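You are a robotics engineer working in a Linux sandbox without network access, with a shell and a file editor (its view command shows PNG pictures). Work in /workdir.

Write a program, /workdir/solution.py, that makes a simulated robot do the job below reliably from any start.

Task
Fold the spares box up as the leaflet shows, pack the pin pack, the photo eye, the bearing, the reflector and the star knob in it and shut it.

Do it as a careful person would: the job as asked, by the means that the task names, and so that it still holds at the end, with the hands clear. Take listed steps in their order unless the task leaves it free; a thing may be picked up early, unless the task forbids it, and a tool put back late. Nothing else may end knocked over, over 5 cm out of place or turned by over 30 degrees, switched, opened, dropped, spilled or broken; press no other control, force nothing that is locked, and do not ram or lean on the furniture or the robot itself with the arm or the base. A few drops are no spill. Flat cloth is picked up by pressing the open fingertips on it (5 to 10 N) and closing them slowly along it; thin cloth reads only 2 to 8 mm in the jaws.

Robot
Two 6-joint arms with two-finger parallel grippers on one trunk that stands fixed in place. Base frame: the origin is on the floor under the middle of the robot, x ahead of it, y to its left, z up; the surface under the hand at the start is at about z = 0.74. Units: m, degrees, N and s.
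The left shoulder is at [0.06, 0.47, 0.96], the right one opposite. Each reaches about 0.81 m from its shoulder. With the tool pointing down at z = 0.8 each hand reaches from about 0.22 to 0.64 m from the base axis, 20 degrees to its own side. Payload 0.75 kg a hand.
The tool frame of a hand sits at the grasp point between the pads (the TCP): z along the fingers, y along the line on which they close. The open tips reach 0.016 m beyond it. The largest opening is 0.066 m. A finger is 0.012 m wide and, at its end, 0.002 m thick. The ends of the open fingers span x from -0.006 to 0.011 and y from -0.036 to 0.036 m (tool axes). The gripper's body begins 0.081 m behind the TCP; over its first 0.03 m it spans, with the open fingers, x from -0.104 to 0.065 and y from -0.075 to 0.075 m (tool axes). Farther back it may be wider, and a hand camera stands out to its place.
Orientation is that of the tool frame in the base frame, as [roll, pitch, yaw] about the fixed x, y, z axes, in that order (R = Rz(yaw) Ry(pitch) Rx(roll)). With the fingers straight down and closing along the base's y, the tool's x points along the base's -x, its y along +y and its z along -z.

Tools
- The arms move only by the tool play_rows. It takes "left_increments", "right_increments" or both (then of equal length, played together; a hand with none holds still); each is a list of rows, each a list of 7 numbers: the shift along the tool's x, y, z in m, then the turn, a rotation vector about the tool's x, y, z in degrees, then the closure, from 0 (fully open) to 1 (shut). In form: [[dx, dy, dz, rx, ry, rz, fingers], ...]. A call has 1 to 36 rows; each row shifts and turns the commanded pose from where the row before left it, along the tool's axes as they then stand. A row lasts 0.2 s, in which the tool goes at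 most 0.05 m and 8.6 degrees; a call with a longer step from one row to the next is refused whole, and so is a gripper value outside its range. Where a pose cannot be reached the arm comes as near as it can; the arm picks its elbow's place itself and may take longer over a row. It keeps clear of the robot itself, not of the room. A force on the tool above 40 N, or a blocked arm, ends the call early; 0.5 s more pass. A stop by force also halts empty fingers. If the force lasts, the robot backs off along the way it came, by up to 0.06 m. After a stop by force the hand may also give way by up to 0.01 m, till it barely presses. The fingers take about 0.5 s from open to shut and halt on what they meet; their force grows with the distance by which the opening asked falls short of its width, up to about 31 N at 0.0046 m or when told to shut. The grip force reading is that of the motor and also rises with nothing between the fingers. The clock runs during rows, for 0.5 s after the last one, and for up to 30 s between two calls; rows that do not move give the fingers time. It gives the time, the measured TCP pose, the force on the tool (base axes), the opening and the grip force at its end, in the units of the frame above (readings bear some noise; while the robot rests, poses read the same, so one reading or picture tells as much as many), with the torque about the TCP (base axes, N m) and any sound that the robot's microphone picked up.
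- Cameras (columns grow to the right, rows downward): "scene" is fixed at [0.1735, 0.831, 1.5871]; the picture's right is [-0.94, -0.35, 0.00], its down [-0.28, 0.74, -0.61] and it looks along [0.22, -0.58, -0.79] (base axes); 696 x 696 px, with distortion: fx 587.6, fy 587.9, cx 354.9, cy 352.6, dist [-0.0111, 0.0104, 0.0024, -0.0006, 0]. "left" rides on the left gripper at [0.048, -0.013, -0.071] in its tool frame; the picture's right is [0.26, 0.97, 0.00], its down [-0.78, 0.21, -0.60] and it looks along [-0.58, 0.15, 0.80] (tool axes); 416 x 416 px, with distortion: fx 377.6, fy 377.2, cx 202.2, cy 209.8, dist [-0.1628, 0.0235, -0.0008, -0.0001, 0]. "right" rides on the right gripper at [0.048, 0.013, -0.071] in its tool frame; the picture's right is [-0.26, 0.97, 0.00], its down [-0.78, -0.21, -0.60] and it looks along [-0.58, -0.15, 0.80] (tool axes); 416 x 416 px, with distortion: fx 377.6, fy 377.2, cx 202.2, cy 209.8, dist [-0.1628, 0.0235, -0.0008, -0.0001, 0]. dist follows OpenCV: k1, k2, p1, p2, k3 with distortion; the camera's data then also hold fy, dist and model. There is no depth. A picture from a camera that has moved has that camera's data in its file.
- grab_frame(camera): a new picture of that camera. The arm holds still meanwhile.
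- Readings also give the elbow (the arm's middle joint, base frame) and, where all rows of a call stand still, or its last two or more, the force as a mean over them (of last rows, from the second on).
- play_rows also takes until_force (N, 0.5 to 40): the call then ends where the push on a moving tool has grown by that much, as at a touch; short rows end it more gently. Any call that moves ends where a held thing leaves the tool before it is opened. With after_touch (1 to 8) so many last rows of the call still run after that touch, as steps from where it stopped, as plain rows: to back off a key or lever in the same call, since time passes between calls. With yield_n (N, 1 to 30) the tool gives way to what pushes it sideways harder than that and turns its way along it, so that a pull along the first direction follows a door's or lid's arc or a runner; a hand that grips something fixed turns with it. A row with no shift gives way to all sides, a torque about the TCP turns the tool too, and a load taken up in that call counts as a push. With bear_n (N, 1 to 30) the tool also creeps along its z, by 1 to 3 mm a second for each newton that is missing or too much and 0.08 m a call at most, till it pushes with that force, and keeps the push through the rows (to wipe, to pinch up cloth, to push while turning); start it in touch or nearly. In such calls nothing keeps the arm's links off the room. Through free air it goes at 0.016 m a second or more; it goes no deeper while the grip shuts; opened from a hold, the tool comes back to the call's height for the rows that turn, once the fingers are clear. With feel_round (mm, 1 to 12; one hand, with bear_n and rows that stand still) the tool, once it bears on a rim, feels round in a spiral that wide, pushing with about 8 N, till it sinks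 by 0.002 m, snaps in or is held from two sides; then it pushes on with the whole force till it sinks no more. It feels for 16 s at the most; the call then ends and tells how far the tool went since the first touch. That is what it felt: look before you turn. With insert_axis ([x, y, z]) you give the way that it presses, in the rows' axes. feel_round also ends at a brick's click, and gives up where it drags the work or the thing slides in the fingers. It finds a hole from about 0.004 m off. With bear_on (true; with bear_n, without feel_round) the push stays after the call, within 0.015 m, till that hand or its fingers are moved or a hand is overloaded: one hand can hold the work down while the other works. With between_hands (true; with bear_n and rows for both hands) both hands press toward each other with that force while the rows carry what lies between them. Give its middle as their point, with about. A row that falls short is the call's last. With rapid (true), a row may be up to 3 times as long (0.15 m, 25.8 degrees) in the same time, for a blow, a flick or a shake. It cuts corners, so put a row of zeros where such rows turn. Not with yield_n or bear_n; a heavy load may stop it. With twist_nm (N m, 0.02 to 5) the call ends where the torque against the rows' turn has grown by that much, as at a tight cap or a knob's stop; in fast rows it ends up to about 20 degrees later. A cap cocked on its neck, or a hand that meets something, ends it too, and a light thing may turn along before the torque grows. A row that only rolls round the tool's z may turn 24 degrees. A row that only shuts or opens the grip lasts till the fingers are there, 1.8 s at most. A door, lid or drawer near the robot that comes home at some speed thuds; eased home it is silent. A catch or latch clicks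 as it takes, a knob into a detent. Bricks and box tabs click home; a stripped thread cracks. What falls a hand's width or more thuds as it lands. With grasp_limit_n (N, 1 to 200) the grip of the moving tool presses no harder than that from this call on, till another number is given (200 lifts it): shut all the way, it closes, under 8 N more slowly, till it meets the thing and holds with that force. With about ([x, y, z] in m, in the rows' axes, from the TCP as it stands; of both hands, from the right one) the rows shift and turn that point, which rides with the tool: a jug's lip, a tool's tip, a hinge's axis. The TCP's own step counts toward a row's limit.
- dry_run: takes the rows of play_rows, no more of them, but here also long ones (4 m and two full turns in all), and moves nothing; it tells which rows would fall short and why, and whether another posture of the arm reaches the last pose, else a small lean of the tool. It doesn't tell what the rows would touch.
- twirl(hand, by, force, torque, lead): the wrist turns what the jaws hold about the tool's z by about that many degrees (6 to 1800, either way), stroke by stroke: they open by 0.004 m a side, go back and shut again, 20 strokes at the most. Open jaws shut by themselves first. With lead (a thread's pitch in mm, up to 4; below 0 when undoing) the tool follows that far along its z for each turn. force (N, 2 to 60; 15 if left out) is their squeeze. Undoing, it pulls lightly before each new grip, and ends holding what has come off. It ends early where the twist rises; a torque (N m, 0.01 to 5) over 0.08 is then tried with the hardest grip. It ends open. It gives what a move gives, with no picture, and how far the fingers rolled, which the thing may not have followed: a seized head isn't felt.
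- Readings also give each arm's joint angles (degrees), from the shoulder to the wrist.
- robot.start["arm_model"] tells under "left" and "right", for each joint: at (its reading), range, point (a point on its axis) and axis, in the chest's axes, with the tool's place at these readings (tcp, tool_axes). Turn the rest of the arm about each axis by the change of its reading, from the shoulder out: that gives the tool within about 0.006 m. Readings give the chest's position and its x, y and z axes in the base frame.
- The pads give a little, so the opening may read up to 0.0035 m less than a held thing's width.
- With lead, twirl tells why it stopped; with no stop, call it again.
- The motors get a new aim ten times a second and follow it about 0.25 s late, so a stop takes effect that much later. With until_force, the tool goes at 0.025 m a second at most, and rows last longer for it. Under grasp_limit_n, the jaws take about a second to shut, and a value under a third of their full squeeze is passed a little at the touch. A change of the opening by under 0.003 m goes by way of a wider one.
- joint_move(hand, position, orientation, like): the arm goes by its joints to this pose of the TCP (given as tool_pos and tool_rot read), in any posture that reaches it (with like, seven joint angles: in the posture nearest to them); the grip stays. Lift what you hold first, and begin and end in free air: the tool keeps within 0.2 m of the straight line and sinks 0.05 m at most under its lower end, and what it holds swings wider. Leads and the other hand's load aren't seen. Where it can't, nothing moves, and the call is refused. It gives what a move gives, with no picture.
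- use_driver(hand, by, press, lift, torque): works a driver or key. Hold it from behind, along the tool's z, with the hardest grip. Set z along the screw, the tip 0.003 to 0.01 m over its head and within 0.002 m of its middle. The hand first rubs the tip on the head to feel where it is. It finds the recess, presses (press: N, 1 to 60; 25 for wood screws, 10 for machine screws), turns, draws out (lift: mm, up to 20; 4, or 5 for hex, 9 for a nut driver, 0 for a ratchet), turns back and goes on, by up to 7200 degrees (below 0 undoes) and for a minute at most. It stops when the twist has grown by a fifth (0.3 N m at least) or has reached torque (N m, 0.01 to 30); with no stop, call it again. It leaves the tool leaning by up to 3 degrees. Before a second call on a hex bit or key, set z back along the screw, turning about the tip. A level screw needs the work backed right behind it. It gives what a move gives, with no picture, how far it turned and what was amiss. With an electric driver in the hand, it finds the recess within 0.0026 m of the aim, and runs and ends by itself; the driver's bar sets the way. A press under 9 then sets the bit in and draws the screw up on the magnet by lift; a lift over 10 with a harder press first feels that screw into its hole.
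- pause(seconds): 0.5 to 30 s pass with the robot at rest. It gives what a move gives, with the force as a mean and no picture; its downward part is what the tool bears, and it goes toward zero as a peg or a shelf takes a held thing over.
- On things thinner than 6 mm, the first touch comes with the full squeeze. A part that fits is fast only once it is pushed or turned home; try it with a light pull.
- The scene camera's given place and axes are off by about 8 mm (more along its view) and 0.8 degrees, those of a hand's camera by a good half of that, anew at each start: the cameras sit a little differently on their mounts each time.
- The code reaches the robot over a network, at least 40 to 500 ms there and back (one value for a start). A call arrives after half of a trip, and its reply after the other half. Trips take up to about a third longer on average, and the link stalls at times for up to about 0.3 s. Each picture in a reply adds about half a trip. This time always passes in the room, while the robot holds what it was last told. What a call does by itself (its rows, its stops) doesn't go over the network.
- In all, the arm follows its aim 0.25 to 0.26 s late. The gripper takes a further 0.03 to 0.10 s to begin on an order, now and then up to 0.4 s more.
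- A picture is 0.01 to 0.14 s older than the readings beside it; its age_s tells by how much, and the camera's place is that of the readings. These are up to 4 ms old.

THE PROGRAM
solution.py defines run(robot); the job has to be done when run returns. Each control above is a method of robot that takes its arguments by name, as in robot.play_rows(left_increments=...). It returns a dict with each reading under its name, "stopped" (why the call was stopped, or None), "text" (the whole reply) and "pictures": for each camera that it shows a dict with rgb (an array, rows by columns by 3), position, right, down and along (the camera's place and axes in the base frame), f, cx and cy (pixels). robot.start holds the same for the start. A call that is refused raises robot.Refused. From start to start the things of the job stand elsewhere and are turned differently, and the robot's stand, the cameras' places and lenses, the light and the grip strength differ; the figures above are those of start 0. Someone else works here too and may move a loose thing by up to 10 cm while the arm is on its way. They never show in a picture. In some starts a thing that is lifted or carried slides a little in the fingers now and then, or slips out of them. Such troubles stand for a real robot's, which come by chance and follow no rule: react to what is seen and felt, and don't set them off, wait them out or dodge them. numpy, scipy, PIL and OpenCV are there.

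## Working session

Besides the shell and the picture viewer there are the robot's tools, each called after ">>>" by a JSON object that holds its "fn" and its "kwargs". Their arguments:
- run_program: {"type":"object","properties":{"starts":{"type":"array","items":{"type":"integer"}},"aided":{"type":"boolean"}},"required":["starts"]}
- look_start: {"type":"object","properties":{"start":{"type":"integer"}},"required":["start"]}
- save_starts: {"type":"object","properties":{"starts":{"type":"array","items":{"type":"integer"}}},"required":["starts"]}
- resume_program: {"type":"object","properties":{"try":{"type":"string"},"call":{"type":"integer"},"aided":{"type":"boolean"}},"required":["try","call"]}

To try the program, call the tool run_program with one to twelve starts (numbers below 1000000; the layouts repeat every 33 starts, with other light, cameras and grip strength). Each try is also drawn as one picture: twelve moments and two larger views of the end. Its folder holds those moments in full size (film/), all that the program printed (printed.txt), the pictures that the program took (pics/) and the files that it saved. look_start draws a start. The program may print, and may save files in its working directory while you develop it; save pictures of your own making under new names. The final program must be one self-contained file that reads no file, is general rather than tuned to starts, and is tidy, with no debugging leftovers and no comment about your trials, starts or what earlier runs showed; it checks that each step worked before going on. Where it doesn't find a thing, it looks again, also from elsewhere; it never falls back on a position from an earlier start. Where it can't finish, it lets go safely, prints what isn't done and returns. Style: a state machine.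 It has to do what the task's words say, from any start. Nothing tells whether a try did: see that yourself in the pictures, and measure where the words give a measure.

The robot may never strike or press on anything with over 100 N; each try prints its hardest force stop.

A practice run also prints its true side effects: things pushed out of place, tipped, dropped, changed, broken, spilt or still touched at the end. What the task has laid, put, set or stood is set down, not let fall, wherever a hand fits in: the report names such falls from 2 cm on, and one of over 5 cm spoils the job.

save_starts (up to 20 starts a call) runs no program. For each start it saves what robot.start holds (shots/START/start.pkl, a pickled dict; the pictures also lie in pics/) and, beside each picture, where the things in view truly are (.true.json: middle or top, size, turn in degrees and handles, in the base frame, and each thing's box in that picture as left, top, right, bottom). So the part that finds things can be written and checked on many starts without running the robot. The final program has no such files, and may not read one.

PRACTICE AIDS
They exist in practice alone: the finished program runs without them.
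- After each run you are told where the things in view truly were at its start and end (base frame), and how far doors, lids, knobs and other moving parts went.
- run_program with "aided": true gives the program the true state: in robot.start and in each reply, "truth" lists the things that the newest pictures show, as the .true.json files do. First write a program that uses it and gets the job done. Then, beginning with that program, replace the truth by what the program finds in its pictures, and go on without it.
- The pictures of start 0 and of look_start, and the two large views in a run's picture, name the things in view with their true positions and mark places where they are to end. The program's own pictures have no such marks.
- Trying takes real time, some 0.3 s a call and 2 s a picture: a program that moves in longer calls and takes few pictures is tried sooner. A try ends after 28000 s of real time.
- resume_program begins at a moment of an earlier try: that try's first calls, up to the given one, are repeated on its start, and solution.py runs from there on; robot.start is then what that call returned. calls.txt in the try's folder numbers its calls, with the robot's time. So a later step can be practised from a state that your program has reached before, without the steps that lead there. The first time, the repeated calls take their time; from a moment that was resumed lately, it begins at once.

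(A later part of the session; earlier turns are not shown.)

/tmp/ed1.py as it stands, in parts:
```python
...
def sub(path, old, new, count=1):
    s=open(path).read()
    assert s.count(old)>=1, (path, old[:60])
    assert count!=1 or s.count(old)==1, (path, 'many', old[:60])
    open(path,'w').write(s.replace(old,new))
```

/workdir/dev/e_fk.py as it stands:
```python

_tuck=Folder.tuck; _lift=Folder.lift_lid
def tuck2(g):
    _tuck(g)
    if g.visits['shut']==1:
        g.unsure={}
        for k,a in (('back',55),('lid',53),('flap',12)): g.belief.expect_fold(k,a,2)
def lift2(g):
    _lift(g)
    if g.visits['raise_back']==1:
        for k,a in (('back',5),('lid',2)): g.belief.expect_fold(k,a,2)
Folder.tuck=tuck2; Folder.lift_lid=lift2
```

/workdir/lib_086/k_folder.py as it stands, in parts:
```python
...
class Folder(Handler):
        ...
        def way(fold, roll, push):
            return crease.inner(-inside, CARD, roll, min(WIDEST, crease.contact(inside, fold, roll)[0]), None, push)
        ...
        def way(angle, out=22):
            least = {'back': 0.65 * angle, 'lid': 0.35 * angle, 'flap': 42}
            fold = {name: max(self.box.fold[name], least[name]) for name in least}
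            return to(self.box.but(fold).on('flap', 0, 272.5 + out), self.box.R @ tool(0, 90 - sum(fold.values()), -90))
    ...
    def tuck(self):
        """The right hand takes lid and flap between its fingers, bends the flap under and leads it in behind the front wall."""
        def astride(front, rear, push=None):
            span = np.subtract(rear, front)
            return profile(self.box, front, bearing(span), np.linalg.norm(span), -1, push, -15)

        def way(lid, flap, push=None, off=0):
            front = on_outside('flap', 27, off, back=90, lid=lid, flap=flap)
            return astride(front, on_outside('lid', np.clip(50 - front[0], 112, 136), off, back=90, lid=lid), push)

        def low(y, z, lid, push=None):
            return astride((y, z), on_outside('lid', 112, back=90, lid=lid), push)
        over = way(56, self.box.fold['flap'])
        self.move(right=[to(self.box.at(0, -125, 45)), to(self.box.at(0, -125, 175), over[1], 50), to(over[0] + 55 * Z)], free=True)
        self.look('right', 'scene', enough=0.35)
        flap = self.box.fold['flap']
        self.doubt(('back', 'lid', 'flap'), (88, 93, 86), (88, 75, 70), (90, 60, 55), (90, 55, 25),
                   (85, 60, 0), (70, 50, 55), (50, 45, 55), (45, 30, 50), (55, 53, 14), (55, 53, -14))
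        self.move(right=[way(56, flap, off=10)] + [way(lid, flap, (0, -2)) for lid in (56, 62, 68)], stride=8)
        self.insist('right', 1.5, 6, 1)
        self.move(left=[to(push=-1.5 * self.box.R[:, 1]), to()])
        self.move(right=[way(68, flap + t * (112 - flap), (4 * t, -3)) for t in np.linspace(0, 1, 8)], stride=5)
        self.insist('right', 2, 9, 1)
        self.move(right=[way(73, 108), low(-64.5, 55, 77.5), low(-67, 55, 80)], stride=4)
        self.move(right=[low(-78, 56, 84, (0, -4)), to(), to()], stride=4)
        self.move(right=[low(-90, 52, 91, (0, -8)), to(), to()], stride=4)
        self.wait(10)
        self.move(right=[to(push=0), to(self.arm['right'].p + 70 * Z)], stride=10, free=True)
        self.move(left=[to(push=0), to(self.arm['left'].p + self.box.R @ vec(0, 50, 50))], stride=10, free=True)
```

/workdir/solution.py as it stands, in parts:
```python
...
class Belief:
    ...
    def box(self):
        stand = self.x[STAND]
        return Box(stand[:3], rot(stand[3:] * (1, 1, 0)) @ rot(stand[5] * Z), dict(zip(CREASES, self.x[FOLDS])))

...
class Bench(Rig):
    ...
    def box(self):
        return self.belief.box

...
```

```bash
cd /workdir && cat > /tmp/p2.py <<'E'
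exec(open('/tmp/ed1.py').read())
K='/workdir/lib/k_folder.py'
sub(K,"over = way(56, self.box.fold['flap'])","over = way(56, max(self.box.fold['flap'], 40))")
sub(K,"""        flap = self.box.fold['flap']
""","""        flap = max(self.box.fold['flap'], 40)
""")
E
python /tmp/p2.py; ./mk -e dev/e_fk.py; tmp/fall 0 5 14 21; ./mk final; awk 'length>140' solution.py; rm -rf lib_086; cp -r lib lib_086; grep -c "truth\|open(" solution.py
```

```text
0 rows 3552 pics 143 shifts 5 carry 1 drag 0 END #677 t=710 
5 rows 3495 pics 143 shifts 5 carry 1 drag 0 END #672 t=699 
14 rows 3500 pics 142 shifts 4 carry 1 drag 0 END #664 t=700 
21 rows 3224 pics 141 shifts 3 carry 1 drag 0 END #649 t=645 
0
```

>>> {"fn": "run_program", "kwargs": {"starts": [112,113,114,115,116,117,118,119,120,121,122,123], "aided": false}}

```text
start 112: the program ran to its end; ended at 1130 s after 570 calls; force stops 0; side effects: none; picture: runs/086_start112/film.png
truly, at the start (base frame, m): spares box middle [0.393, 0.298, 0.741], turned -36.0 degrees; pin pack middle [0.318, -0.165, 0.751], turned -119.0 degrees; spares box inside top [0.394, 0.3, 0.743], turned -36.0 degrees; photo eye middle [0.442, -0.198, 0.75], turned -43.0 degrees; bearing middle [0.437, -0.085, 0.748], turned 61.0 degrees; reflector middle [0.328, -0.022, 0.748], turned -158.0 degrees; star knob middle [0.542, -0.084, 0.752], turned 96.0 degrees; spares box front wall middle [0.332, 0.216, 0.741], turned to -0.0 degrees (shut 90.0, open 0.0); spares box wall top middle [0.317, 0.196, 0.741], turned to -0.0 degrees (shut 90.0, open 0.0); spares box inner wall middle [0.302, 0.175, 0.741], turned to 0.0 degrees (shut 90.0, open 0.0); spares box right front ear middle [0.419, 0.15, 0.741], turned to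 -0.0 degrees (shut 90.0, open 0.0); spares box right side middle [0.481, 0.233, 0.741], turned to 0.0 degrees (shut 90.0, open 0.0); spares box left front ear middle [0.243, 0.279, 0.741], turned to -0.0 degrees (shut 90.0, open 0.0); spares box left side middle [0.305, 0.363, 0.741], turned to 0.0 degrees (shut 90.0, open 0.0); spares box back wall middle [0.453, 0.38, 0.741], turned to -0.0 degrees (shut 90.0, open 0.0); spares box right back ear middle [0.54, 0.315, 0.741], turned to 0.0 degrees (shut 90.0, open 0.0)
truly, at the end (base frame, m): spares box middle [0.398, -0.007, 0.741], turned 4.0 degrees; spares box left side middle [0.312, -0.013, 0.764], turned to 90.3 degrees (shut 90.0, open 0.0); spares box left lid wing middle [0.317, -0.009, 0.768], turned to 94.5 degrees (shut 90.0, open 0.0); spares box wall top middle [0.403, -0.083, 0.787], turned to 79.7 degrees (shut 90.0, open 0.0); spares box back wall middle [0.393, 0.072, 0.764], turned to 88.4 degrees (shut 90.0, open 0.0); spares box front wall middle [0.404, -0.086, 0.764], turned to 89.5 degrees (shut 90.0, open 0.0); spares box lid flap middle [0.403, -0.075, 0.767], turned to 87.6 degrees (shut 90.0, open 0.0); spares box lid middle [0.398, -0.001, 0.786], turned to 92.3 degrees (shut 90.0, open 0.0)
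truly, parts that move: spares box front wall turns from 90 (shut) to 0 (open) degrees: -0 at the start, -0.2 to 90.1 on the way, 89.5 at the end; spares box wall top turns from 90 (shut) to 0 (open) degrees: -0 at the start, -0.1 to 97.5 on the way, 79.7 at the end; spares box inner wall turns from 90 (shut) to 0 (open) degrees: 0 at the start, 0 to 109.5 on the way, 99.3 at the end; spares box right front ear turns from 90 (shut) to 0 (open) degrees: -0 at the start, -35.5 to 153 on the way, 89.6 at the end; spares box right side turns from 90 (shut) to 0 (open) degrees: 0 at the start, 0 to 148.4 on the way, 89.9 at the end; spares box left front ear turns from 90 (shut) to 0 (open) degrees: -0 at the start, -51.2 to 142.5 on the way, 89.6 at the end; spares box left side turns from 90 (shut) to 0 (open) degrees: 0 at the start, 0 to 152.3 on the way, 90.3 at the end; spares box back wall turns from 90 (shut) to 0 (open) degrees: -0 at the start, -0.2 to 91 on the way, 88.4 at the end
The box is folded, packed and shut.

start 113: the program ran to its end; ended at 1071 s after 557 calls; force stops 2, the hardest at 40 N; side effects: none; picture: runs/086_start113/film.png
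truly, at the start (base frame, m): spares box middle [0.414, 0.349, 0.741], turned -4.0 degrees; pin pack middle [0.369, 0.097, 0.751], turned -164.0 degrees; spares box inside top [0.414, 0.351, 0.743], turned -4.0 degrees; photo eye middle [0.289, 0.021, 0.75], turned -103.0 degrees; bearing middle [0.412, -0.018, 0.748], turned -119.0 degrees; reflector middle [0.272, 0.135, 0.748], turned 33.0 degrees; star knob middle [0.627, 0.235, 0.752], turned -70.0 degrees; spares box back wall middle [0.421, 0.451, 0.741], turned to -0.0 degrees (shut 90.0, open 0.0); spares box left back ear middle [0.313, 0.458, 0.741], turned to 0.0 degrees (shut 90.0, open 0.0); spares box left side middle [0.305, 0.357, 0.741], turned to 0.0 degrees (shut 90.0, open 0.0); spares box lid middle [0.428, 0.547, 0.741], turned to 0.0 degrees (shut 90.0, open 0.0); spares box left lid wing middle [0.33, 0.557, 0.741], turned to 0.0 degrees (shut 90.0, open 0.0); spares box front wall middle [0.407, 0.248, 0.741], turned to -0.0 degrees (shut 90.0, open 0.0); spares box right back ear middle [0.53, 0.443, 0.741], turned to 0.0 degrees (shut 90.0, open 0.0); spares box right side middle [0.523, 0.342, 0.741], turned to 0.0 degrees (shut 90.0, open 0.0); spares box left front ear middle [0.298, 0.253, 0.741], turned to -0.0 degrees (shut 90.0, open 0.0)
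truly, at the end (base frame, m): spares box middle [0.374, -0.001, 0.741], turned 1.0 degrees; pin pack middle [0.323, -0.002, 0.754], turned -89.0 degrees; spares box inside top [0.374, 0.0, 0.743], turned 1.0 degrees; photo eye middle [0.368, -0.024, 0.753], turned -92.0 degrees; bearing middle [0.416, -0.028, 0.751], turned -75.0 degrees; reflector middle [0.422, 0.026, 0.751], turned 88.0 degrees; star knob middle [0.37, 0.036, 0.755], turned -138.0 degrees; spares box wall top middle [0.375, -0.077, 0.787], turned to 79.8 degrees (shut 90.0, open 0.0); spares box front wall middle [0.375, -0.081, 0.764], turned to 89.5 degrees (shut 90.0, open 0.0); spares box inner wall middle [0.375, -0.074, 0.766], turned to 99.1 degrees (shut 90.0, open 0.0); spares box lid flap middle [0.375, -0.07, 0.766], turned to 87.5 degrees (shut 90.0, open 0.0); spares box left side middle [0.288, -0.002, 0.764], turned to 90.3 degrees (shut 90.0, open 0.0); spares box left lid wing middle [0.294, 0.001, 0.768], turned to 96.0 degrees (shut 90.0, open 0.0); spares box left back ear middle [0.312, 0.07, 0.764], turned to 99.0 degrees (shut 90.0, open 0.0); spares box right front ear middle [0.433, -0.077, 0.764], turned to 89.6 degrees (shut 90.0, open 0.0); spares box lid middle [0.374, 0.005, 0.785], turned to 92.4 degrees (shut 90.0, open 0.0)
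truly, parts that move: spares box back wall turns from 90 (shut) to 0 (open) degrees: -0 at the start, -0.2 to 91.5 on the way, 88.4 at the end; spares box left back ear turns from 90 (shut) to 0 (open) degrees: 0 at the start, -57.8 to 172 on the way, 99 at the end; spares box left side turns from 90 (shut) to 0 (open) degrees: 0 at the start, 0 to 154.3 on the way, 90.3 at the end; spares box lid turns from 90 (shut) to 0 (open) degrees: 0 at the start, -0.4 to 92.4 on the way, 92.4 at the end; spares box left lid wing turns from 90 (shut) to 0 (open) degrees: 0 at the start, 0 to 166.2 on the way, 96 at the end; spares box front wall turns from 90 (shut) to 0 (open) degrees: -0 at the start, -0.1 to 90.5 on the way, 89.5 at the end; spares box right back ear turns from 90 (shut) to 0 (open) degrees: 0 at the start, -57.5 to 172 on the way, 98.4 at the end; spares box right side turns from 90 (shut) to 0 (open) degrees: 0 at the start, 0 to 154.3 on the way, 89.9 at the end
Trouble while making room for the folded box: the photo eye is not rightly in the fingers
Trouble while folding in the front ears: stopped in row 2 (left hand): the force on the tool passed its limit at 40 N (the readings are from after the stop); the commanded pose is now the measured one
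The box is folded, packed and shut.

start 114: the program ran to its end; ended at 1202 s after 558 calls; force stops 0; side effects: none; picture: runs/086_start114/film.png
truly, at the start (base frame, m): spares box middle [0.363, 0.205, 0.741], turned -5.0 degrees; pin pack middle [0.397, -0.115, 0.751], turned -95.0 degrees; spares box inside top [0.363, 0.207, 0.743], turned -5.0 degrees; photo eye middle [0.593, -0.128, 0.75], turned -3.0 degrees; bearing middle [0.351, 0.003, 0.748], turned -80.0 degrees; reflector middle [0.478, 0.002, 0.748], turned 147.0 degrees; star knob middle [0.284, -0.083, 0.752], turned -114.0 degrees; spares box front wall middle [0.354, 0.104, 0.741], turned to -0.0 degrees (shut 90.0, open 0.0); spares box wall top middle [0.351, 0.078, 0.741], turned to -0.0 degrees (shut 90.0, open 0.0); spares box left front ear middle [0.245, 0.111, 0.741], turned to -0.0 degrees (shut 90.0, open 0.0); spares box left side middle [0.254, 0.215, 0.741], turned to 0.0 degrees (shut 90.0, open 0.0); spares box inner wall middle [0.349, 0.053, 0.741], turned to 0.0 degrees (shut 90.0, open 0.0); spares box right front ear middle [0.462, 0.092, 0.741], turned to -0.0 degrees (shut 90.0, open 0.0); spares box right side middle [0.471, 0.196, 0.741], turned to 0.0 degrees (shut 90.0, open 0.0); spares box back wall middle [0.371, 0.307, 0.741], turned to -0.0 degrees (shut 90.0, open 0.0); spares box left back ear middle [0.263, 0.315, 0.741], turned to 0.0 degrees (shut 90.0, open 0.0)
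truly, at the end (base frame, m): spares box middle [0.39, -0.01, 0.741], turned 3.0 degrees; spares box wall top middle [0.394, -0.086, 0.787], turned to 80.5 degrees (shut 90.0, open 0.0); spares box front wall middle [0.394, -0.089, 0.764], turned to 89.4 degrees (shut 90.0, open 0.0); spares box left side middle [0.304, -0.014, 0.764], turned to 90.4 degrees (shut 90.0, open 0.0); spares box inner wall middle [0.394, -0.082, 0.765], turned to 98.5 degrees (shut 90.0, open 0.0); spares box left lid wing middle [0.309, -0.01, 0.768], turned to 94.6 degrees (shut 90.0, open 0.0); spares box lid flap middle [0.393, -0.078, 0.765], turned to 87.0 degrees (shut 90.0, open 0.0); spares box lid middle [0.39, -0.003, 0.785], turned to 92.9 degrees (shut 90.0, open 0.0); spares box back wall middle [0.386, 0.07, 0.764], turned to 88.5 degrees (shut 90.0, open 0.0); spares box right back ear middle [0.448, 0.065, 0.764], turned to 98.6 degrees (shut 90.0, open 0.0); spares box right lid wing middle [0.469, -0.002, 0.768], turned to 98.3 degrees (shut 90.0, open 0.0); spares box right side middle [0.477, -0.005, 0.764], turned to 89.9 degrees (shut 90.0, open 0.0)
truly, parts that move: spares box front wall turns from 90 (shut) to 0 (open) degrees: -0 at the start, -0.2 to 90 on the way, 89.4 at the end; spares box wall top turns from 90 (shut) to 0 (open) degrees: -0 at the start, -0.1 to 96.9 on the way, 80.5 at the end; spares box left front ear turns from 90 (shut) to 0 (open) degrees: -0 at the start, -46.4 to 142.7 on the way, 89.6 at the end; spares box left side turns from 90 (shut) to 0 (open) degrees: 0 at the start, 0 to 151 on the way, 90.4 at the end; spares box inner wall turns from 90 (shut) to 0 (open) degrees: 0 at the start, -0.1 to 109.4 on the way, 98.5 at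 the end; spares box right front ear turns from 90 (shut) to 0 (open) degrees: -0 at the start, -33.7 to 155.6 on the way, 89.6 at the end; spares box right side turns from 90 (shut) to 0 (open) degrees: 0 at the start, 0 to 149.9 on the way, 89.9 at the end; spares box back wall turns from 90 (shut) to 0 (open) degrees: -0 at the start, -0.2 to 91 on the way, 88.5 at the end
Trouble while moving the parts out of the way: the reflector is not rightly in the fingers
The box is folded, packed and shut.

start 115: the program ran to its end; ended at 972 s after 459 calls; force stops 1, the hardest at 40 N; side effects: none; picture: runs/086_start115/film.png
truly, at the start (base frame, m): spares box middle [0.387, 0.267, 0.741], turned 26.0 degrees; pin pack middle [0.595, -0.081, 0.751], turned 114.0 degrees; spares box inside top [0.386, 0.269, 0.743], turned 26.0 degrees; photo eye middle [0.297, -0.046, 0.75], turned -89.0 degrees; bearing middle [0.481, -0.213, 0.748], turned 0.0 degrees; reflector middle [0.396, -0.013, 0.748], turned 115.0 degrees; star knob middle [0.483, -0.11, 0.752], turned 65.0 degrees; spares box left side middle [0.288, 0.22, 0.741], turned to 0.0 degrees (shut 90.0, open 0.0); spares box front wall middle [0.431, 0.176, 0.741], turned to -0.0 degrees (shut 90.0, open 0.0); spares box left front ear middle [0.334, 0.126, 0.741], turned to -0.0 degrees (shut 90.0, open 0.0); spares box wall top middle [0.442, 0.152, 0.741], turned to -0.0 degrees (shut 90.0, open 0.0); spares box back wall middle [0.343, 0.359, 0.741], turned to -0.0 degrees (shut 90.0, open 0.0); spares box left back ear middle [0.245, 0.311, 0.741], turned to 0.0 degrees (shut 90.0, open 0.0); spares box inner wall middle [0.453, 0.129, 0.741], turned to 0.0 degrees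 (shut 90.0, open 0.0); spares box right side middle [0.485, 0.315, 0.741], turned to 0.0 degrees (shut 90.0, open 0.0); spares box right front ear middle [0.53, 0.221, 0.741], turned to -0.0 degrees (shut 90.0, open 0.0)
truly, at the end (base frame, m): spares box middle [0.386, 0.012, 0.741], turned -2.0 degrees; pin pack middle [0.388, -0.251, 0.751], turned 35.0 degrees; spares box inside top [0.386, 0.014, 0.743], turned -2.0 degrees; photo eye middle [0.535, -0.271, 0.75], turned -155.0 degrees; bearing middle [0.481, -0.213, 0.748], turned 0.0 degrees; reflector middle [0.554, -0.172, 0.748], turned 31.0 degrees; star knob middle [0.57, -0.085, 0.752], turned 61.0 degrees; spares box lid flap middle [0.397, 0.302, 0.742], turned to 0.0 degrees (shut 90.0, open 0.0); inert cartridge middle [0.413, -0.785, 0.754], turned 3.0 degrees; grooved rubber pad middle [0.345, -0.785, 0.745], turned -90.0 degrees; spares box left lid wing middle [0.294, 0.217, 0.742], turned to 0.0 degrees (shut 90.0, open 0.0); spares box lid middle [0.393, 0.21, 0.742], turned to -0.0 degrees (shut 90.0, open 0.0); spares box inner wall middle [0.383, -0.093, 0.801], turned to 60.6 degrees (shut 90.0, open 0.0); spares box wall top middle [0.383, -0.099, 0.778], turned to 1.5 degrees (shut 90.0, open 0.0); spares box right lid wing middle [0.493, 0.21, 0.742], turned to 0.0 degrees (shut 90.0, open 0.0)
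truly, parts that move: spares box left side turns from 90 (shut) to 0 (open) degrees: 0 at the start, 0 to 154 on the way, 88.6 at the end; spares box front wall turns from 90 (shut) to 0 (open) degrees: -0 at the start, -0.1 to 87.7 on the way, 48.7 at the end; spares box left front ear turns from 90 (shut) to 0 (open) degrees: -0 at the start, -56.9 to 148.3 on the way, 85.8 at the end; spares box wall top turns from 90 (shut) to 0 (open) degrees: -0 at the start, -6.6 to 15.4 on the way, 1.5 at the end; spares box back wall turns from 90 (shut) to 0 (open) degrees: -0 at the start, -0 to 1.3 on the way, 0 at the end; spares box left back ear turns from 90 (shut) to 0 (open) degrees: 0 at the start, -56.8 to 0.2 on the way, -28 at the end; spares box inner wall turns from 90 (shut) to 0 (open) degrees: 0 at the start, -0.1 to 118.9 on the way, 60.6 at the end; spares box right side turns from 90 (shut) to 0 (open) degrees: 0 at the start, 0 to 151.7 on the way, 88.5 at the end
Trouble while rolling the front wall in: the inner wall does not go down
Trouble while rolling the front wall in: the inner wall does not go down
Trouble while rolling the front wall in: the inner wall does not go down
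Trouble while rolling the front wall in: stopped in row 2 (right hand): the force on the tool passed its limit at 40 N (the readings are from after the stop); the commanded pose is now the measured one
Trouble while rolling the front wall in: the inner wall does not go down
Trouble while rolling the front wall in: the inner wall does not go down
Not done: rolling the front wall in, folding in the back ears, creasing the wings and the flap, raising the back wall, packing the parts, shutting the lid.

start 116: the program ran to its end; ended at 1182 s after 566 calls; force stops 0; side effects: none; picture: runs/086_start116/film.png
truly, at the start (base frame, m): spares box middle [0.481, 0.377, 0.741], turned -18.0 degrees; pin pack middle [0.522, -0.1, 0.751], turned -78.0 degrees; spares box inside top [0.482, 0.378, 0.743], turned -18.0 degrees; photo eye middle [0.488, 0.015, 0.75], turned -92.0 degrees; bearing middle [0.371, 0.017, 0.748], turned 173.0 degrees; reflector middle [0.563, 0.081, 0.748], turned 106.0 degrees; star knob middle [0.473, 0.118, 0.752], turned 39.0 degrees; spares box front wall middle [0.449, 0.28, 0.741], turned to -0.0 degrees (shut 90.0, open 0.0); spares box left side middle [0.377, 0.411, 0.741], turned to 0.0 degrees (shut 90.0, open 0.0); spares box right side middle [0.585, 0.343, 0.741], turned to 0.0 degrees (shut 90.0, open 0.0); spares box wall top middle [0.441, 0.255, 0.741], turned to -0.0 degrees (shut 90.0, open 0.0); spares box back wall middle [0.513, 0.473, 0.741], turned to -0.0 degrees (shut 90.0, open 0.0); spares box inner wall middle [0.433, 0.231, 0.741], turned to 0.0 degrees (shut 90.0, open 0.0); spares box left front ear middle [0.345, 0.312, 0.741], turned to -0.0 degrees (shut 90.0, open 0.0);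 spares box right front ear middle [0.552, 0.244, 0.741], turned to -0.0 degrees (shut 90.0, open 0.0); spares box left back ear middle [0.409, 0.507, 0.741], turned to 0.0 degrees (shut 90.0, open 0.0)
truly, at the end (base frame, m): spares box middle [0.387, -0.02, 0.741], turned 1.0 degrees; pin pack middle [0.334, -0.021, 0.754], turned -89.0 degrees; spares box inside top [0.387, -0.018, 0.743], turned 1.0 degrees; photo eye middle [0.376, -0.047, 0.753], turned -93.0 degrees; bearing middle [0.429, -0.055, 0.751], turned -154.0 degrees; reflector middle [0.433, 0.007, 0.751], turned 90.0 degrees; star knob middle [0.383, 0.02, 0.755], turned -9.0 degrees; spares box wall top middle [0.389, -0.096, 0.787], turned to 80.1 degrees (shut 90.0, open 0.0); spares box front wall middle [0.389, -0.099, 0.764], turned to 89.4 degrees (shut 90.0, open 0.0); spares box inner wall middle [0.389, -0.092, 0.766], turned to 98.9 degrees (shut 90.0, open 0.0); spares box lid flap middle [0.389, -0.088, 0.766], turned to 87.4 degrees (shut 90.0, open 0.0); spares box left side middle [0.301, -0.021, 0.764], turned to 90.6 degrees (shut 90.0, open 0.0); spares box left lid wing middle [0.307, -0.018, 0.768], turned to 96.0 degrees (shut 90.0, open 0.0); spares box right front ear middle [0.447, -0.094, 0.764], turned to 89.6 degrees (shut 90.0, open 0.0); spares box lid middle [0.387, -0.014, 0.785], turned to 92.4 degrees (shut 90.0, open 0.0); spares box left back ear middle [0.325, 0.051, 0.764], turned to 98.8 degrees (shut 90.0, open 0.0)
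truly, parts that move: spares box front wall turns from 90 (shut) to 0 (open) degrees: -0 at the start, -0.2 to 90 on the way, 89.4 at the end; spares box left side turns from 90 (shut) to 0 (open) degrees: 0 at the start, 0 to 148.7 on the way, 90.6 at the end; spares box right side turns from 90 (shut) to 0 (open) degrees: 0 at the start, 0 to 150.7 on the way, 89.9 at the end; spares box wall top turns from 90 (shut) to 0 (open) degrees: -0 at the start, -0.1 to 97.9 on the way, 80.1 at the end; spares box back wall turns from 90 (shut) to 0 (open) degrees: -0 at the start, -0.2 to 91 on the way, 88.4 at the end; spares box inner wall turns from 90 (shut) to 0 (open) degrees: 0 at the start, -0.1 to 109.9 on the way, 98.9 at the end; spares box left front ear turns from 90 (shut) to 0 (open) degrees: -0 at the start, -37.3 to 144.5 on the way, 89.6 at the end; spares box right front ear turns from 90 (shut) to 0 (open) degrees: -0 at the start, -44.5 to 154 on the way, 89.6 at the end
The box is folded, packed and shut.

start 117: the program ran to its end; ended at 1247 s after 686 calls; force stops 1, the hardest at 47 N; side effects: none; picture: runs/086_start117/film.png
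truly, at the start (base frame, m): spares box middle [0.406, 0.321, 0.741], turned 34.0 degrees; pin pack middle [0.412, 0.048, 0.751], turned 10.0 degrees; spares box inside top [0.405, 0.322, 0.743], turned 34.0 degrees; photo eye middle [0.53, 0.126, 0.75], turned 33.0 degrees; bearing middle [0.596, -0.059, 0.748], turned 99.0 degrees; reflector middle [0.405, -0.03, 0.748], turned 4.0 degrees; star knob middle [0.29, 0.07, 0.752], turned 62.0 degrees; spares box right side middle [0.497, 0.381, 0.741], turned to 0.0 degrees (shut 90.0, open 0.0); spares box right back ear middle [0.44, 0.466, 0.741], turned to 0.0 degrees (shut 90.0, open 0.0); spares box back wall middle [0.349, 0.406, 0.741], turned to -0.0 degrees (shut 90.0, open 0.0); spares box right front ear middle [0.554, 0.294, 0.741], turned to -0.0 degrees (shut 90.0, open 0.0); spares box front wall middle [0.462, 0.236, 0.741], turned to -0.0 degrees (shut 90.0, open 0.0); spares box right lid wing middle [0.377, 0.544, 0.741], turned to 0.0 degrees (shut 90.0, open 0.0); spares box lid middle [0.296, 0.486, 0.741], turned to -0.0 degrees (shut 90.0, open 0.0); spares box left side middle [0.315, 0.261, 0.741], turned to 0.0 degrees (shut 90.0, open 0.0); spares box left back ear middle [0.259, 0.345, 0.741], turned to 0.0 degrees (shut 90.0, open 0.0)
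truly, at the end (base frame, m): spares box middle [0.395, -0.005, 0.741], turned -1.0 degrees; pin pack middle [0.341, -0.004, 0.754], turned 93.0 degrees; spares box inside top [0.395, -0.004, 0.743], turned -1.0 degrees; photo eye middle [0.38, -0.031, 0.753], turned -99.0 degrees; reflector middle [0.446, 0.023, 0.751], turned 89.0 degrees; star knob middle [0.395, 0.034, 0.755], turned 23.0 degrees; inert cartridge middle [0.311, -0.735, 0.754], turned 3.0 degrees; inert cartridge middle [0.345, -0.735, 0.754], turned 3.0 degrees; inert cartridge middle [0.277, -0.735, 0.754], turned 3.0 degrees; inert cartridge middle [0.379, -0.735, 0.754], turned 3.0 degrees; inert cartridge middle [0.413, -0.735, 0.754], turned 3.0 degrees; grooved rubber pad middle [0.345, -0.735, 0.745], turned -90.0 degrees; pierced side plate middle [0.5, -0.79, 0.825], turned 0.0 degrees; pierced side plate middle [0.55, -0.79, 0.825], turned 0.0 degrees; slotted plate stand middle [0.525, -0.79, 0.754], turned -90.0 degrees; spares box wall top middle [0.393, -0.081, 0.787], turned to 80.1 degrees (shut 90.0, open 0.0)
truly, parts that move: spares box right side turns from 90 (shut) to 0 (open) degrees: 0 at the start, 0 to 153 on the way, 89.9 at the end; spares box right back ear turns from 90 (shut) to 0 (open) degrees: 0 at the start, -53.4 to 172 on the way, 100.3 at the end; spares box back wall turns from 90 (shut) to 0 (open) degrees: -0 at the start, -1.1 to 91 on the way, 88.4 at the end; spares box right front ear turns from 90 (shut) to 0 (open) degrees: -0 at the start, -53.4 to 148.6 on the way, 89.6 at the end; spares box front wall turns from 90 (shut) to 0 (open) degrees: -0 at the start, -0.2 to 90 on the way, 89.4 at the end; spares box right lid wing turns from 90 (shut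) to 0 (open) degrees: 0 at the start, 0 to 167.1 on the way, 97.5 at the end; spares box lid turns from 90 (shut) to 0 (open) degrees: -0 at the start, -0.9 to 92.5 on the way, 92.5 at the end; spares box left side turns from 90 (shut) to 0 (open) degrees: 0 at the start, 0 to 148.2 on the way, 90.4 at the end
The box is folded, packed and shut.

start 118: the program ran to its end; ended at 1153 s after 593 calls; force stops 1, the hardest at 40 N; side effects: none; picture: runs/086_start118/film.png
truly, at the start (base frame, m): spares box middle [0.475, 0.309, 0.741], turned 49.0 degrees; pin pack middle [0.308, -0.049, 0.751], turned 70.0 degrees; spares box inside top [0.474, 0.31, 0.743], turned 49.0 degrees; photo eye middle [0.418, -0.16, 0.75], turned 166.0 degrees; bearing middle [0.4, 0.001, 0.748], turned 81.0 degrees; reflector middle [0.498, -0.082, 0.748], turned 93.0 degrees; star knob middle [0.578, -0.026, 0.752], turned 65.0 degrees; spares box left side middle [0.404, 0.226, 0.741], turned to 0.0 degrees (shut 90.0, open 0.0); spares box left back ear middle [0.328, 0.292, 0.741], turned to 0.0 degrees (shut 90.0, open 0.0); spares box left front ear middle [0.484, 0.159, 0.741], turned to -0.0 degrees (shut 90.0, open 0.0); spares box left lid wing middle [0.258, 0.364, 0.741], turned to 0.0 degrees (shut 90.0, open 0.0); spares box back wall middle [0.398, 0.375, 0.741], turned to -0.0 degrees (shut 90.0, open 0.0); spares box front wall middle [0.553, 0.243, 0.741], turned to -0.0 degrees (shut 90.0, open 0.0); spares box lid middle [0.324, 0.438, 0.741], turned to -0.0 degrees (shut 90.0, open 0.0); spares box wall top middle [0.572, 0.226, 0.741], turned to -0.0 degrees (shut 90.0, open 0.0); spares box inner wall middle [0.592, 0.21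, 0.741], turned to 0.0 degrees (shut 90.0, open 0.0)
truly, at the end (base frame, m): spares box middle [0.404, -0.007, 0.741], turned 5.0 degrees; spares box wall top middle [0.411, -0.083, 0.787], turned to 80.6 degrees (shut 90.0, open 0.0); spares box left side middle [0.319, -0.015, 0.764], turned to 90.9 degrees (shut 90.0, open 0.0); spares box left lid wing middle [0.325, -0.01, 0.767], turned to 100.4 degrees (shut 90.0, open 0.0); spares box front wall middle [0.411, -0.087, 0.764], turned to 89.4 degrees (shut 90.0, open 0.0); spares box inner wall middle [0.41, -0.079, 0.765], turned to 98.4 degrees (shut 90.0, open 0.0); spares box lid flap middle [0.41, -0.075, 0.763], turned to 86.5 degrees (shut 90.0, open 0.0); spares box lid middle [0.404, -0.001, 0.784], turned to 93.4 degrees (shut 90.0, open 0.0); spares box back wall middle [0.398, 0.072, 0.764], turned to 88.6 degrees (shut 90.0, open 0.0); spares box right back ear middle [0.46, 0.069, 0.764], turned to 98.7 degrees (shut 90.0, open 0.0); spares box right lid wing middle [0.484, 0.003, 0.767], turned to 97.2 degrees (shut 90.0, open 0.0); spares box right side middle [0.491, 0.0, 0.764], turned to 89.9 degrees (shut 90.0, open 0.0)
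truly, parts that move: spares box left side turns from 90 (shut) to 0 (open) degrees: 0 at the start, 0 to 152.5 on the way, 90.9 at the end; spares box left back ear turns from 90 (shut) to 0 (open) degrees: 0 at the start, -51.6 to 172 on the way, 101 at the end; spares box left front ear turns from 90 (shut) to 0 (open) degrees: -0 at the start, -51.6 to 146.5 on the way, 89.6 at the end; spares box left lid wing turns from 90 (shut) to 0 (open) degrees: 0 at the start, 0 to 168.3 on the way, 100.4 at the end; spares box back wall turns from 90 (shut) to 0 (open) degrees: -0 at the start, -0.8 to 91 on the way, 88.6 at the end; spares box front wall turns from 90 (shut) to 0 (open) degrees: -0 at the start, -0.2 to 90.2 on the way, 89.4 at the end; spares box lid turns from 90 (shut) to 0 (open) degrees: -0 at the start, -0.6 to 93.4 on the way, 93.4 at the end; spares box wall top turns from 90 (shut) to 0 (open) degrees: -0 at the start, -0.1 to 97.9 on the way, 80.6 at the end
Trouble while creasing the wings and the flap: stopped in row 1 (left hand): the force on the tool passed its limit at 40 N (the readings are from after the stop); the commanded pose is now the measured one
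The box is folded, packed and shut.

start 119: the program ran to its end; ended at 1367 s after 614 calls; force stops 1, the hardest at 40 N; side effects: none; picture: runs/086_start119/film.png
truly, at the start (base frame, m): spares box middle [0.351, 0.315, 0.741], turned 158.0 degrees; pin pack middle [0.444, -0.174, 0.751], turned 161.0 degrees; spares box inside top [0.35, 0.314, 0.743], turned 158.0 degrees; photo eye middle [0.457, -0.299, 0.75], turned -71.0 degrees; bearing middle [0.324, -0.124, 0.748], turned 99.0 degrees; reflector middle [0.486, -0.084, 0.748], turned -93.0 degrees; star knob middle [0.559, 0.003, 0.752], turned 154.0 degrees; spares box left back ear middle [0.414, 0.181, 0.741], turned to 0.0 degrees (shut 90.0, open 0.0); spares box back wall middle [0.313, 0.221, 0.741], turned to -0.0 degrees (shut 90.0, open 0.0); spares box left lid wing middle [0.368, 0.092, 0.741], turned to 0.0 degrees (shut 90.0, open 0.0); spares box lid middle [0.277, 0.131, 0.741], turned to -0.0 degrees (shut 90.0, open 0.0); spares box left side middle [0.452, 0.275, 0.741], turned to 0.0 degrees (shut 90.0, open 0.0); spares box lid flap middle [0.243, 0.046, 0.741], turned to 0.0 degrees (shut 90.0, open 0.0); spares box right side middle [0.25, 0.356, 0.741], turned to 0.0 degrees (shut 90.0, open 0.0); spares box left front ear middle [0.491, 0.371, 0.741], turned to -0.0 degrees (shut 90.0, open 0.0); spares box front wall middle [0.389, 0.41, 0.741], turned to -0.0 degrees (shut 90.0, open 0.0)
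truly, at the end (base frame, m): spares box middle [0.383, -0.01, 0.741], turned 5.0 degrees; spares box wall top middle [0.39, -0.085, 0.787], turned to 80.3 degrees (shut 90.0, open 0.0); spares box front wall middle [0.39, -0.089, 0.764], turned to 89.4 degrees (shut 90.0, open 0.0); spares box left side middle [0.297, -0.017, 0.764], turned to 90.7 degrees (shut 90.0, open 0.0); spares box inner wall middle [0.389, -0.082, 0.765], turned to 98.7 degrees (shut 90.0, open 0.0); spares box left lid wing middle [0.303, -0.013, 0.767], turned to 96.4 degrees (shut 90.0, open 0.0); spares box lid flap middle [0.389, -0.078, 0.764], turned to 86.6 degrees (shut 90.0, open 0.0); spares box lid middle [0.382, -0.003, 0.784], turned to 93.3 degrees (shut 90.0, open 0.0); spares box right lid wing middle [0.462, 0.001, 0.767], turned to 96.8 degrees (shut 90.0, open 0.0); spares box back wall middle [0.376, 0.07, 0.764], turned to 88.4 degrees (shut 90.0, open 0.0); spares box right side middle [0.469, -0.002, 0.764], turned to 89.9 degrees (shut 90.0, open 0.0)
truly, parts that move: spares box left back ear turns from 90 (shut) to 0 (open) degrees: 0 at the start, -48.6 to 172 on the way, 100.5 at the end; spares box back wall turns from 90 (shut) to 0 (open) degrees: -0 at the start, -0.7 to 91 on the way, 88.4 at the end; spares box left lid wing turns from 90 (shut) to 0 (open) degrees: 0 at the start, 0 to 164.9 on the way, 96.4 at the end; spares box lid turns from 90 (shut) to 0 (open) degrees: -0 at the start, -0.5 to 93.3 on the way, 93.3 at the end; spares box left side turns from 90 (shut) to 0 (open) degrees: 0 at the start, 0 to 151.6 on the way, 90.7 at the end; spares box lid flap turns from 90 (shut) to 0 (open) degrees: 0 at the start, 0 to 128.1 on the way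, 86.6 at the end; spares box right side turns from 90 (shut) to 0 (open) degrees: 0 at the start, 0 to 153.7 on the way, 89.9 at the end; spares box left front ear turns from 90 (shut) to 0 (open) degrees: -0 at the start, -48.7 to 143.5 on the way, 89.6 at the end
The box is folded, packed and shut.

start 120: the program ran to its end; ended at 1236 s after 593 calls; force stops 2, the hardest at 40 N; side effects: none; picture: runs/086_start120/film.png
truly, at the start (base frame, m): spares box middle [0.44, 0.325, 0.741], turned -1.0 degrees; pin pack middle [0.334, -0.022, 0.751], turned -134.0 degrees; spares box inside top [0.44, 0.327, 0.743], turned -1.0 degrees; photo eye middle [0.471, -0.023, 0.75], turned -175.0 degrees; bearing middle [0.421, -0.224, 0.748], turned 24.0 degrees; reflector middle [0.532, -0.161, 0.748], turned 23.0 degrees; star knob middle [0.477, 0.074, 0.752], turned 66.0 degrees; spares box left side middle [0.331, 0.327, 0.741], turned to 0.0 degrees (shut 90.0, open 0.0); spares box left front ear middle [0.329, 0.223, 0.741], turned to -0.0 degrees (shut 90.0, open 0.0); spares box front wall middle [0.438, 0.223, 0.741], turned to -0.0 degrees (shut 90.0, open 0.0); spares box wall top middle [0.437, 0.197, 0.741], turned to -0.0 degrees (shut 90.0, open 0.0); spares box left back ear middle [0.333, 0.428, 0.741], turned to 0.0 degrees (shut 90.0, open 0.0); spares box inner wall middle [0.437, 0.172, 0.741], turned to 0.0 degrees (shut 90.0, open 0.0); spares box back wall middle [0.442, 0.427, 0.741], turned to -0.0 degrees (shut 90.0, open 0.0); spares box right side middle [0.549, 0.323, 0.741], turned to 0.0 degrees (shut 90.0, open 0.0); spares box right front ear middle [0.547, 0.218, 0.741], turned to -0.0 degrees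 (shut 90.0, open 0.0)
truly, at the end (base frame, m): spares box middle [0.397, -0.003, 0.741], turned 0.0 degrees; pin pack middle [0.341, -0.003, 0.754], turned -92.0 degrees; bearing middle [0.436, -0.035, 0.751], turned -12.0 degrees; reflector middle [0.444, 0.029, 0.751], turned 90.0 degrees; star knob middle [0.393, 0.036, 0.755], turned 106.0 degrees; spares box left back ear middle [0.336, 0.071, 0.763], turned to 93.1 degrees (shut 90.0, open 0.0); spares box wall top middle [0.396, -0.079, 0.787], turned to 80.3 degrees (shut 90.0, open 0.0); spares box front wall middle [0.396, -0.083, 0.764], turned to 89.4 degrees (shut 90.0, open 0.0); spares box back wall middle [0.397, 0.077, 0.764], turned to 87.7 degrees (shut 90.0, open 0.0); spares box inner wall middle [0.396, -0.076, 0.765], turned to 98.7 degrees (shut 90.0, open 0.0); spares box left side middle [0.311, -0.003, 0.764], turned to 91.0 degrees (shut 90.0, open 0.0); spares box left lid wing middle [0.317, 0.002, 0.766], turned to 97.6 degrees (shut 90.0, open 0.0); spares box lid middle [0.397, 0.003, 0.783], turned to 94.8 degrees (shut 90.0, open 0.0); spares box right side middle [0.483, -0.004, 0.764], turned to 89.7 degrees (shut 90.0, open 0.0)
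truly, parts that move: spares box left side turns from 90 (shut) to 0 (open) degrees: 0 at the start, 0 to 155.1 on the way, 91 at the end; spares box left front ear turns from 90 (shut) to 0 (open) degrees: -0 at the start, -60.5 to 147.3 on the way, 89.6 at the end; spares box front wall turns from 90 (shut) to 0 (open) degrees: -0 at the start, -0.2 to 90 on the way, 89.4 at the end; spares box wall top turns from 90 (shut) to 0 (open) degrees: -0 at the start, -0.1 to 97.3 on the way, 80.3 at the end; spares box left back ear turns from 90 (shut) to 0 (open) degrees: 0 at the start, -60.4 to 172 on the way, 93.1 at the end; spares box inner wall turns from 90 (shut) to 0 (open) degrees: 0 at the start, -0.1 to 109.6 on the way, 98.7 at the end; spares box back wall turns from 90 (shut) to 0 (open) degrees: -0 at the start, -0.3 to 91 on the way, 87.7 at the end; spares box right side turns from 90 (shut) to 0 (open) degrees: 0 at the start, 0 to 148.3 on the way, 89.7 at the end
Trouble while folding up the sides: stopped in row 2 (left hand): the force on the tool passed its limit at 40 N (the readings are from after the stop); the commanded pose is now the measured one
The box is folded, packed and shut.

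start 121: the program ran to its end; ended at 1058 s after 573 calls; force stops 0; side effects: none; picture: runs/086_start121/film.png
truly, at the start (base frame, m): spares box middle [0.456, 0.224, 0.741], turned 2.0 degrees; pin pack middle [0.437, -0.1, 0.751], turned 88.0 degrees; spares box inside top [0.456, 0.226, 0.743], turned 2.0 degrees; photo eye middle [0.308, -0.103, 0.75], turned 124.0 degrees; bearing middle [0.596, -0.124, 0.748], turned 48.0 degrees; reflector middle [0.361, -0.008, 0.748], turned 13.0 degrees; star knob middle [0.273, 0.113, 0.752], turned -70.0 degrees; spares box left front ear middle [0.352, 0.116, 0.741], turned to -0.0 degrees (shut 90.0, open 0.0); spares box left side middle [0.347, 0.22, 0.741], turned to 0.0 degrees (shut 90.0, open 0.0); spares box front wall middle [0.46, 0.122, 0.741], turned to -0.0 degrees (shut 90.0, open 0.0); spares box wall top middle [0.461, 0.097, 0.741], turned to -0.0 degrees (shut 90.0, open 0.0); spares box left back ear middle [0.343, 0.321, 0.741], turned to 0.0 degrees (shut 90.0, open 0.0); spares box inner wall middle [0.463, 0.071, 0.741], turned to 0.0 degrees (shut 90.0, open 0.0); spares box back wall middle [0.452, 0.326, 0.741], turned to -0.0 degrees (shut 90.0, open 0.0); spares box right front ear middle [0.569, 0.124, 0.741], turned to -0.0 degrees (shut 90.0, open 0.0); spares box right side middle [0.565, 0.229, 0.741], turned to 0.0 degrees (shut 90.0, open 0.0)
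truly, at the end (base frame, m): spares box middle [0.394, 0.0, 0.741], turned -1.0 degrees; spares box wall top middle [0.393, -0.076, 0.787], turned to 80.0 degrees (shut 90.0, open 0.0); spares box front wall middle [0.393, -0.079, 0.764], turned to 89.4 degrees (shut 90.0, open 0.0); spares box inner wall middle [0.393, -0.072, 0.766], turned to 98.9 degrees (shut 90.0, open 0.0); spares box lid flap middle [0.393, -0.068, 0.763], turned to 86.1 degrees (shut 90.0, open 0.0); spares box left side middle [0.308, 0.001, 0.764], turned to 90.1 degrees (shut 90.0, open 0.0); spares box left lid wing middle [0.314, 0.005, 0.766], turned to 97.1 degrees (shut 90.0, open 0.0); spares box lid middle [0.394, 0.006, 0.784], turned to 93.8 degrees (shut 90.0, open 0.0); spares box back wall middle [0.395, 0.08, 0.764], turned to 88.4 degrees (shut 90.0, open 0.0); spares box right lid wing middle [0.474, 0.003, 0.766], turned to 95.5 degrees (shut 90.0, open 0.0); spares box right side middle [0.481, -0.001, 0.764], turned to 89.9 degrees (shut 90.0, open 0.0)
truly, parts that move: spares box left front ear turns from 90 (shut) to 0 (open) degrees: -0 at the start, -46.3 to 143 on the way, 89.6 at the end; spares box left side turns from 90 (shut) to 0 (open) degrees: 0 at the start, 0 to 151.1 on the way, 90.1 at the end; spares box front wall turns from 90 (shut) to 0 (open) degrees: -0 at the start, -0.2 to 90 on the way, 89.4 at the end; spares box wall top turns from 90 (shut) to 0 (open) degrees: -0 at the start, -0.1 to 96.8 on the way, 80 at the end; spares box left back ear turns from 90 (shut) to 0 (open) degrees: 0 at the start, -46.2 to 172 on the way, 97.9 at the end; spares box inner wall turns from 90 (shut) to 0 (open) degrees: 0 at the start, 0 to 110.1 on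 the way, 98.9 at the end; spares box back wall turns from 90 (shut) to 0 (open) degrees: -0 at the start, -0.4 to 91 on the way, 88.4 at the end; spares box right front ear turns from 90 (shut) to 0 (open) degrees: -0 at the start, -39.7 to 154.3 on the way, 89.9 at the end
The box is folded, packed and shut.

start 122: the program ran to its end; ended at 1071 s after 547 calls; force stops 1, the hardest at 45 N; side effects: none; picture: runs/086_start122/film.png
truly, at the start (base frame, m): spares box middle [0.423, 0.061, 0.741], turned -30.0 degrees; pin pack middle [0.469, -0.227, 0.751], turned 130.0 degrees; spares box inside top [0.424, 0.062, 0.743], turned -30.0 degrees; photo eye middle [0.317, -0.235, 0.75], turned 49.0 degrees; bearing middle [0.641, -0.274, 0.748], turned -65.0 degrees; reflector middle [0.327, -0.158, 0.748], turned -165.0 degrees; star knob middle [0.569, -0.169, 0.752], turned 61.0 degrees; spares box left side middle [0.328, 0.114, 0.741], turned to 0.0 degrees (shut 90.0, open 0.0); spares box left front ear middle [0.277, 0.024, 0.741], turned to -0.0 degrees (shut 90.0, open 0.0); spares box front wall middle [0.373, -0.028, 0.741], turned to -0.0 degrees (shut 90.0, open 0.0); spares box wall top middle [0.36, -0.051, 0.741], turned to -0.0 degrees (shut 90.0, open 0.0); spares box inner wall middle [0.347, -0.073, 0.741], turned to 0.0 degrees (shut 90.0, open 0.0); spares box left back ear middle [0.378, 0.202, 0.741], turned to 0.0 degrees (shut 90.0, open 0.0); spares box back wall middle [0.473, 0.149, 0.741], turned to -0.0 degrees (shut 90.0, open 0.0); spares box right side middle [0.518, 0.007, 0.741], turned to 0.0 degrees (shut 90.0, open 0.0); spares box right front ear middle [0.466, -0.084, 0.741], turned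 to -0.0 degrees (shut 90.0, open 0.0)
truly, at the end (base frame, m): spares box middle [0.383, -0.012, 0.741], turned 1.0 degrees; spares box wall top middle [0.384, -0.088, 0.787], turned to 80.2 degrees (shut 90.0, open 0.0); spares box front wall middle [0.384, -0.091, 0.764], turned to 89.4 degrees (shut 90.0, open 0.0); spares box inner wall middle [0.384, -0.084, 0.765], turned to 98.7 degrees (shut 90.0, open 0.0); spares box lid flap middle [0.384, -0.08, 0.765], turned to 87.1 degrees (shut 90.0, open 0.0); spares box left side middle [0.297, -0.013, 0.764], turned to 90.1 degrees (shut 90.0, open 0.0); spares box left lid wing middle [0.303, -0.009, 0.768], turned to 96.3 degrees (shut 90.0, open 0.0); spares box lid middle [0.383, -0.006, 0.785], turned to 92.8 degrees (shut 90.0, open 0.0); spares box back wall middle [0.382, 0.068, 0.764], turned to 88.5 degrees (shut 90.0, open 0.0); spares box right lid wing middle [0.463, -0.007, 0.768], turned to 97.0 degrees (shut 90.0, open 0.0); spares box right side middle [0.47, -0.011, 0.764], turned to 89.9 degrees (shut 90.0, open 0.0)
truly, parts that move: spares box left side turns from 90 (shut) to 0 (open) degrees: 0 at the start, 0 to 154.8 on the way, 90.1 at the end; spares box left front ear turns from 90 (shut) to 0 (open) degrees: -0 at the start, -59.5 to 150.7 on the way, 89.6 at the end; spares box front wall turns from 90 (shut) to 0 (open) degrees: -0 at the start, -0.2 to 90.3 on the way, 89.4 at the end; spares box wall top turns from 90 (shut) to 0 (open) degrees: -0 at the start, -0.1 to 98.1 on the way, 80.2 at the end; spares box inner wall turns from 90 (shut) to 0 (open) degrees: 0 at the start, 0 to 110 on the way, 98.7 at the end; spares box left back ear turns from 90 (shut) to 0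 (open) degrees: 0 at the start, -59.5 to 172 on the way, 100.4 at the end; spares box back wall turns from 90 (shut) to 0 (open) degrees: -0 at the start, -0.6 to 91 on the way, 88.5 at the end; spares box right side turns from 90 (shut) to 0 (open) degrees: 0 at the start, 0 to 156.2 on the way, 89.9 at the end
Trouble while packing the parts: the pin pack is not rightly in the fingers
The box is folded, packed and shut.

start 123: the program ran to its end; ended at 1218 s after 555 calls; force stops 1, the hardest at 40 N; side effects: none; picture: runs/086_start123/film.png
truly, at the start (base frame, m): spares box middle [0.425, 0.226, 0.741], turned 3.0 degrees; pin pack middle [0.324, -0.062, 0.751], turned 164.0 degrees; spares box inside top [0.425, 0.228, 0.743], turned 3.0 degrees; photo eye middle [0.321, -0.162, 0.75], turned -130.0 degrees; bearing middle [0.546, -0.243, 0.748], turned 52.0 degrees; reflector middle [0.521, 0.012, 0.748], turned 169.0 degrees; star knob middle [0.459, -0.023, 0.752], turned 1.0 degrees; spares box inner wall middle [0.432, 0.073, 0.741], turned to 0.0 degrees (shut 90.0, open 0.0); spares box left front ear middle [0.32, 0.117, 0.741], turned to -0.0 degrees (shut 90.0, open 0.0); spares box wall top middle [0.43, 0.099, 0.741], turned to -0.0 degrees (shut 90.0, open 0.0); spares box left side middle [0.316, 0.221, 0.741], turned to 0.0 degrees (shut 90.0, open 0.0); spares box front wall middle [0.429, 0.124, 0.741], turned to -0.0 degrees (shut 90.0, open 0.0); spares box left back ear middle [0.311, 0.322, 0.741], turned to 0.0 degrees (shut 90.0, open 0.0); spares box back wall middle [0.42, 0.328, 0.741], turned to -0.0 degrees (shut 90.0, open 0.0); spares box right side middle [0.534, 0.231, 0.741], turned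 to 0.0 degrees (shut 90.0, open 0.0); spares box right front ear middle [0.538, 0.127, 0.741], turned to -0.0 degrees (shut 90.0, open 0.0)
truly, at the end (base frame, m): spares box middle [0.379, -0.002, 0.741], turned -1.0 degrees; pin pack middle [0.325, 0.001, 0.754], turned -92.0 degrees; spares box inside top [0.379, -0.001, 0.743], turned -1.0 degrees; photo eye middle [0.368, -0.028, 0.753], turned -94.0 degrees; bearing middle [0.42, -0.032, 0.751], turned 112.0 degrees; reflector middle [0.427, 0.028, 0.751], turned 90.0 degrees; star knob middle [0.378, 0.038, 0.755], turned 42.0 degrees; spares box wall top middle [0.378, -0.078, 0.787], turned to 79.9 degrees (shut 90.0, open 0.0); spares box front wall middle [0.378, -0.082, 0.764], turned to 89.5 degrees (shut 90.0, open 0.0); spares box inner wall middle [0.378, -0.075, 0.766], turned to 99.0 degrees (shut 90.0, open 0.0); spares box left side middle [0.293, -0.001, 0.764], turned to 91.0 degrees (shut 90.0, open 0.0); spares box left lid wing middle [0.299, 0.003, 0.767], turned to 96.2 degrees (shut 90.0, open 0.0); spares box left back ear middle [0.32, 0.07, 0.763], turned to 100.0 degrees (shut 90.0, open 0.0); spares box right front ear middle [0.436, -0.079, 0.764], turned to 89.6 degrees (shut 90.0, open 0.0); spares box lid middle [0.379, 0.004, 0.784], turned to 93.4 degrees (shut 90.0, open 0.0); spares box back wall middle [0.381, 0.077, 0.764], turned to 88.5 degrees (shut 90.0, open 0.0)
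truly, parts that move: spares box inner wall turns from 90 (shut) to 0 (open) degrees: 0 at the start, 0 to 109 on the way, 99 at the end; spares box left front ear turns from 90 (shut) to 0 (open) degrees: -0 at the start, -54.1 to 146.5 on the way, 89.6 at the end; spares box wall top turns from 90 (shut) to 0 (open) degrees: -0 at the start, -0.1 to 97.9 on the way, 79.9 at the end; spares box left side turns from 90 (shut) to 0 (open) degrees: 0 at the start, 0 to 153.3 on the way, 91 at the end; spares box front wall turns from 90 (shut) to 0 (open) degrees: -0 at the start, -0.2 to 90 on the way, 89.5 at the end; spares box left back ear turns from 90 (shut) to 0 (open) degrees: 0 at the start, -54.1 to 172 on the way, 100 at the end; spares box back wall turns from 90 (shut) to 0 (open) degrees: -0 at the start, -0.5 to 91 on the way, 88.5 at the end; spares box right side turns from 90 (shut) to 0 (open) degrees: 0 at the start, 0 to 148.3 on the way, 89.9 at the end
Trouble while moving the parts out of the way: the reflector is not rightly in the fingers
The box is folded, packed and shut.
```

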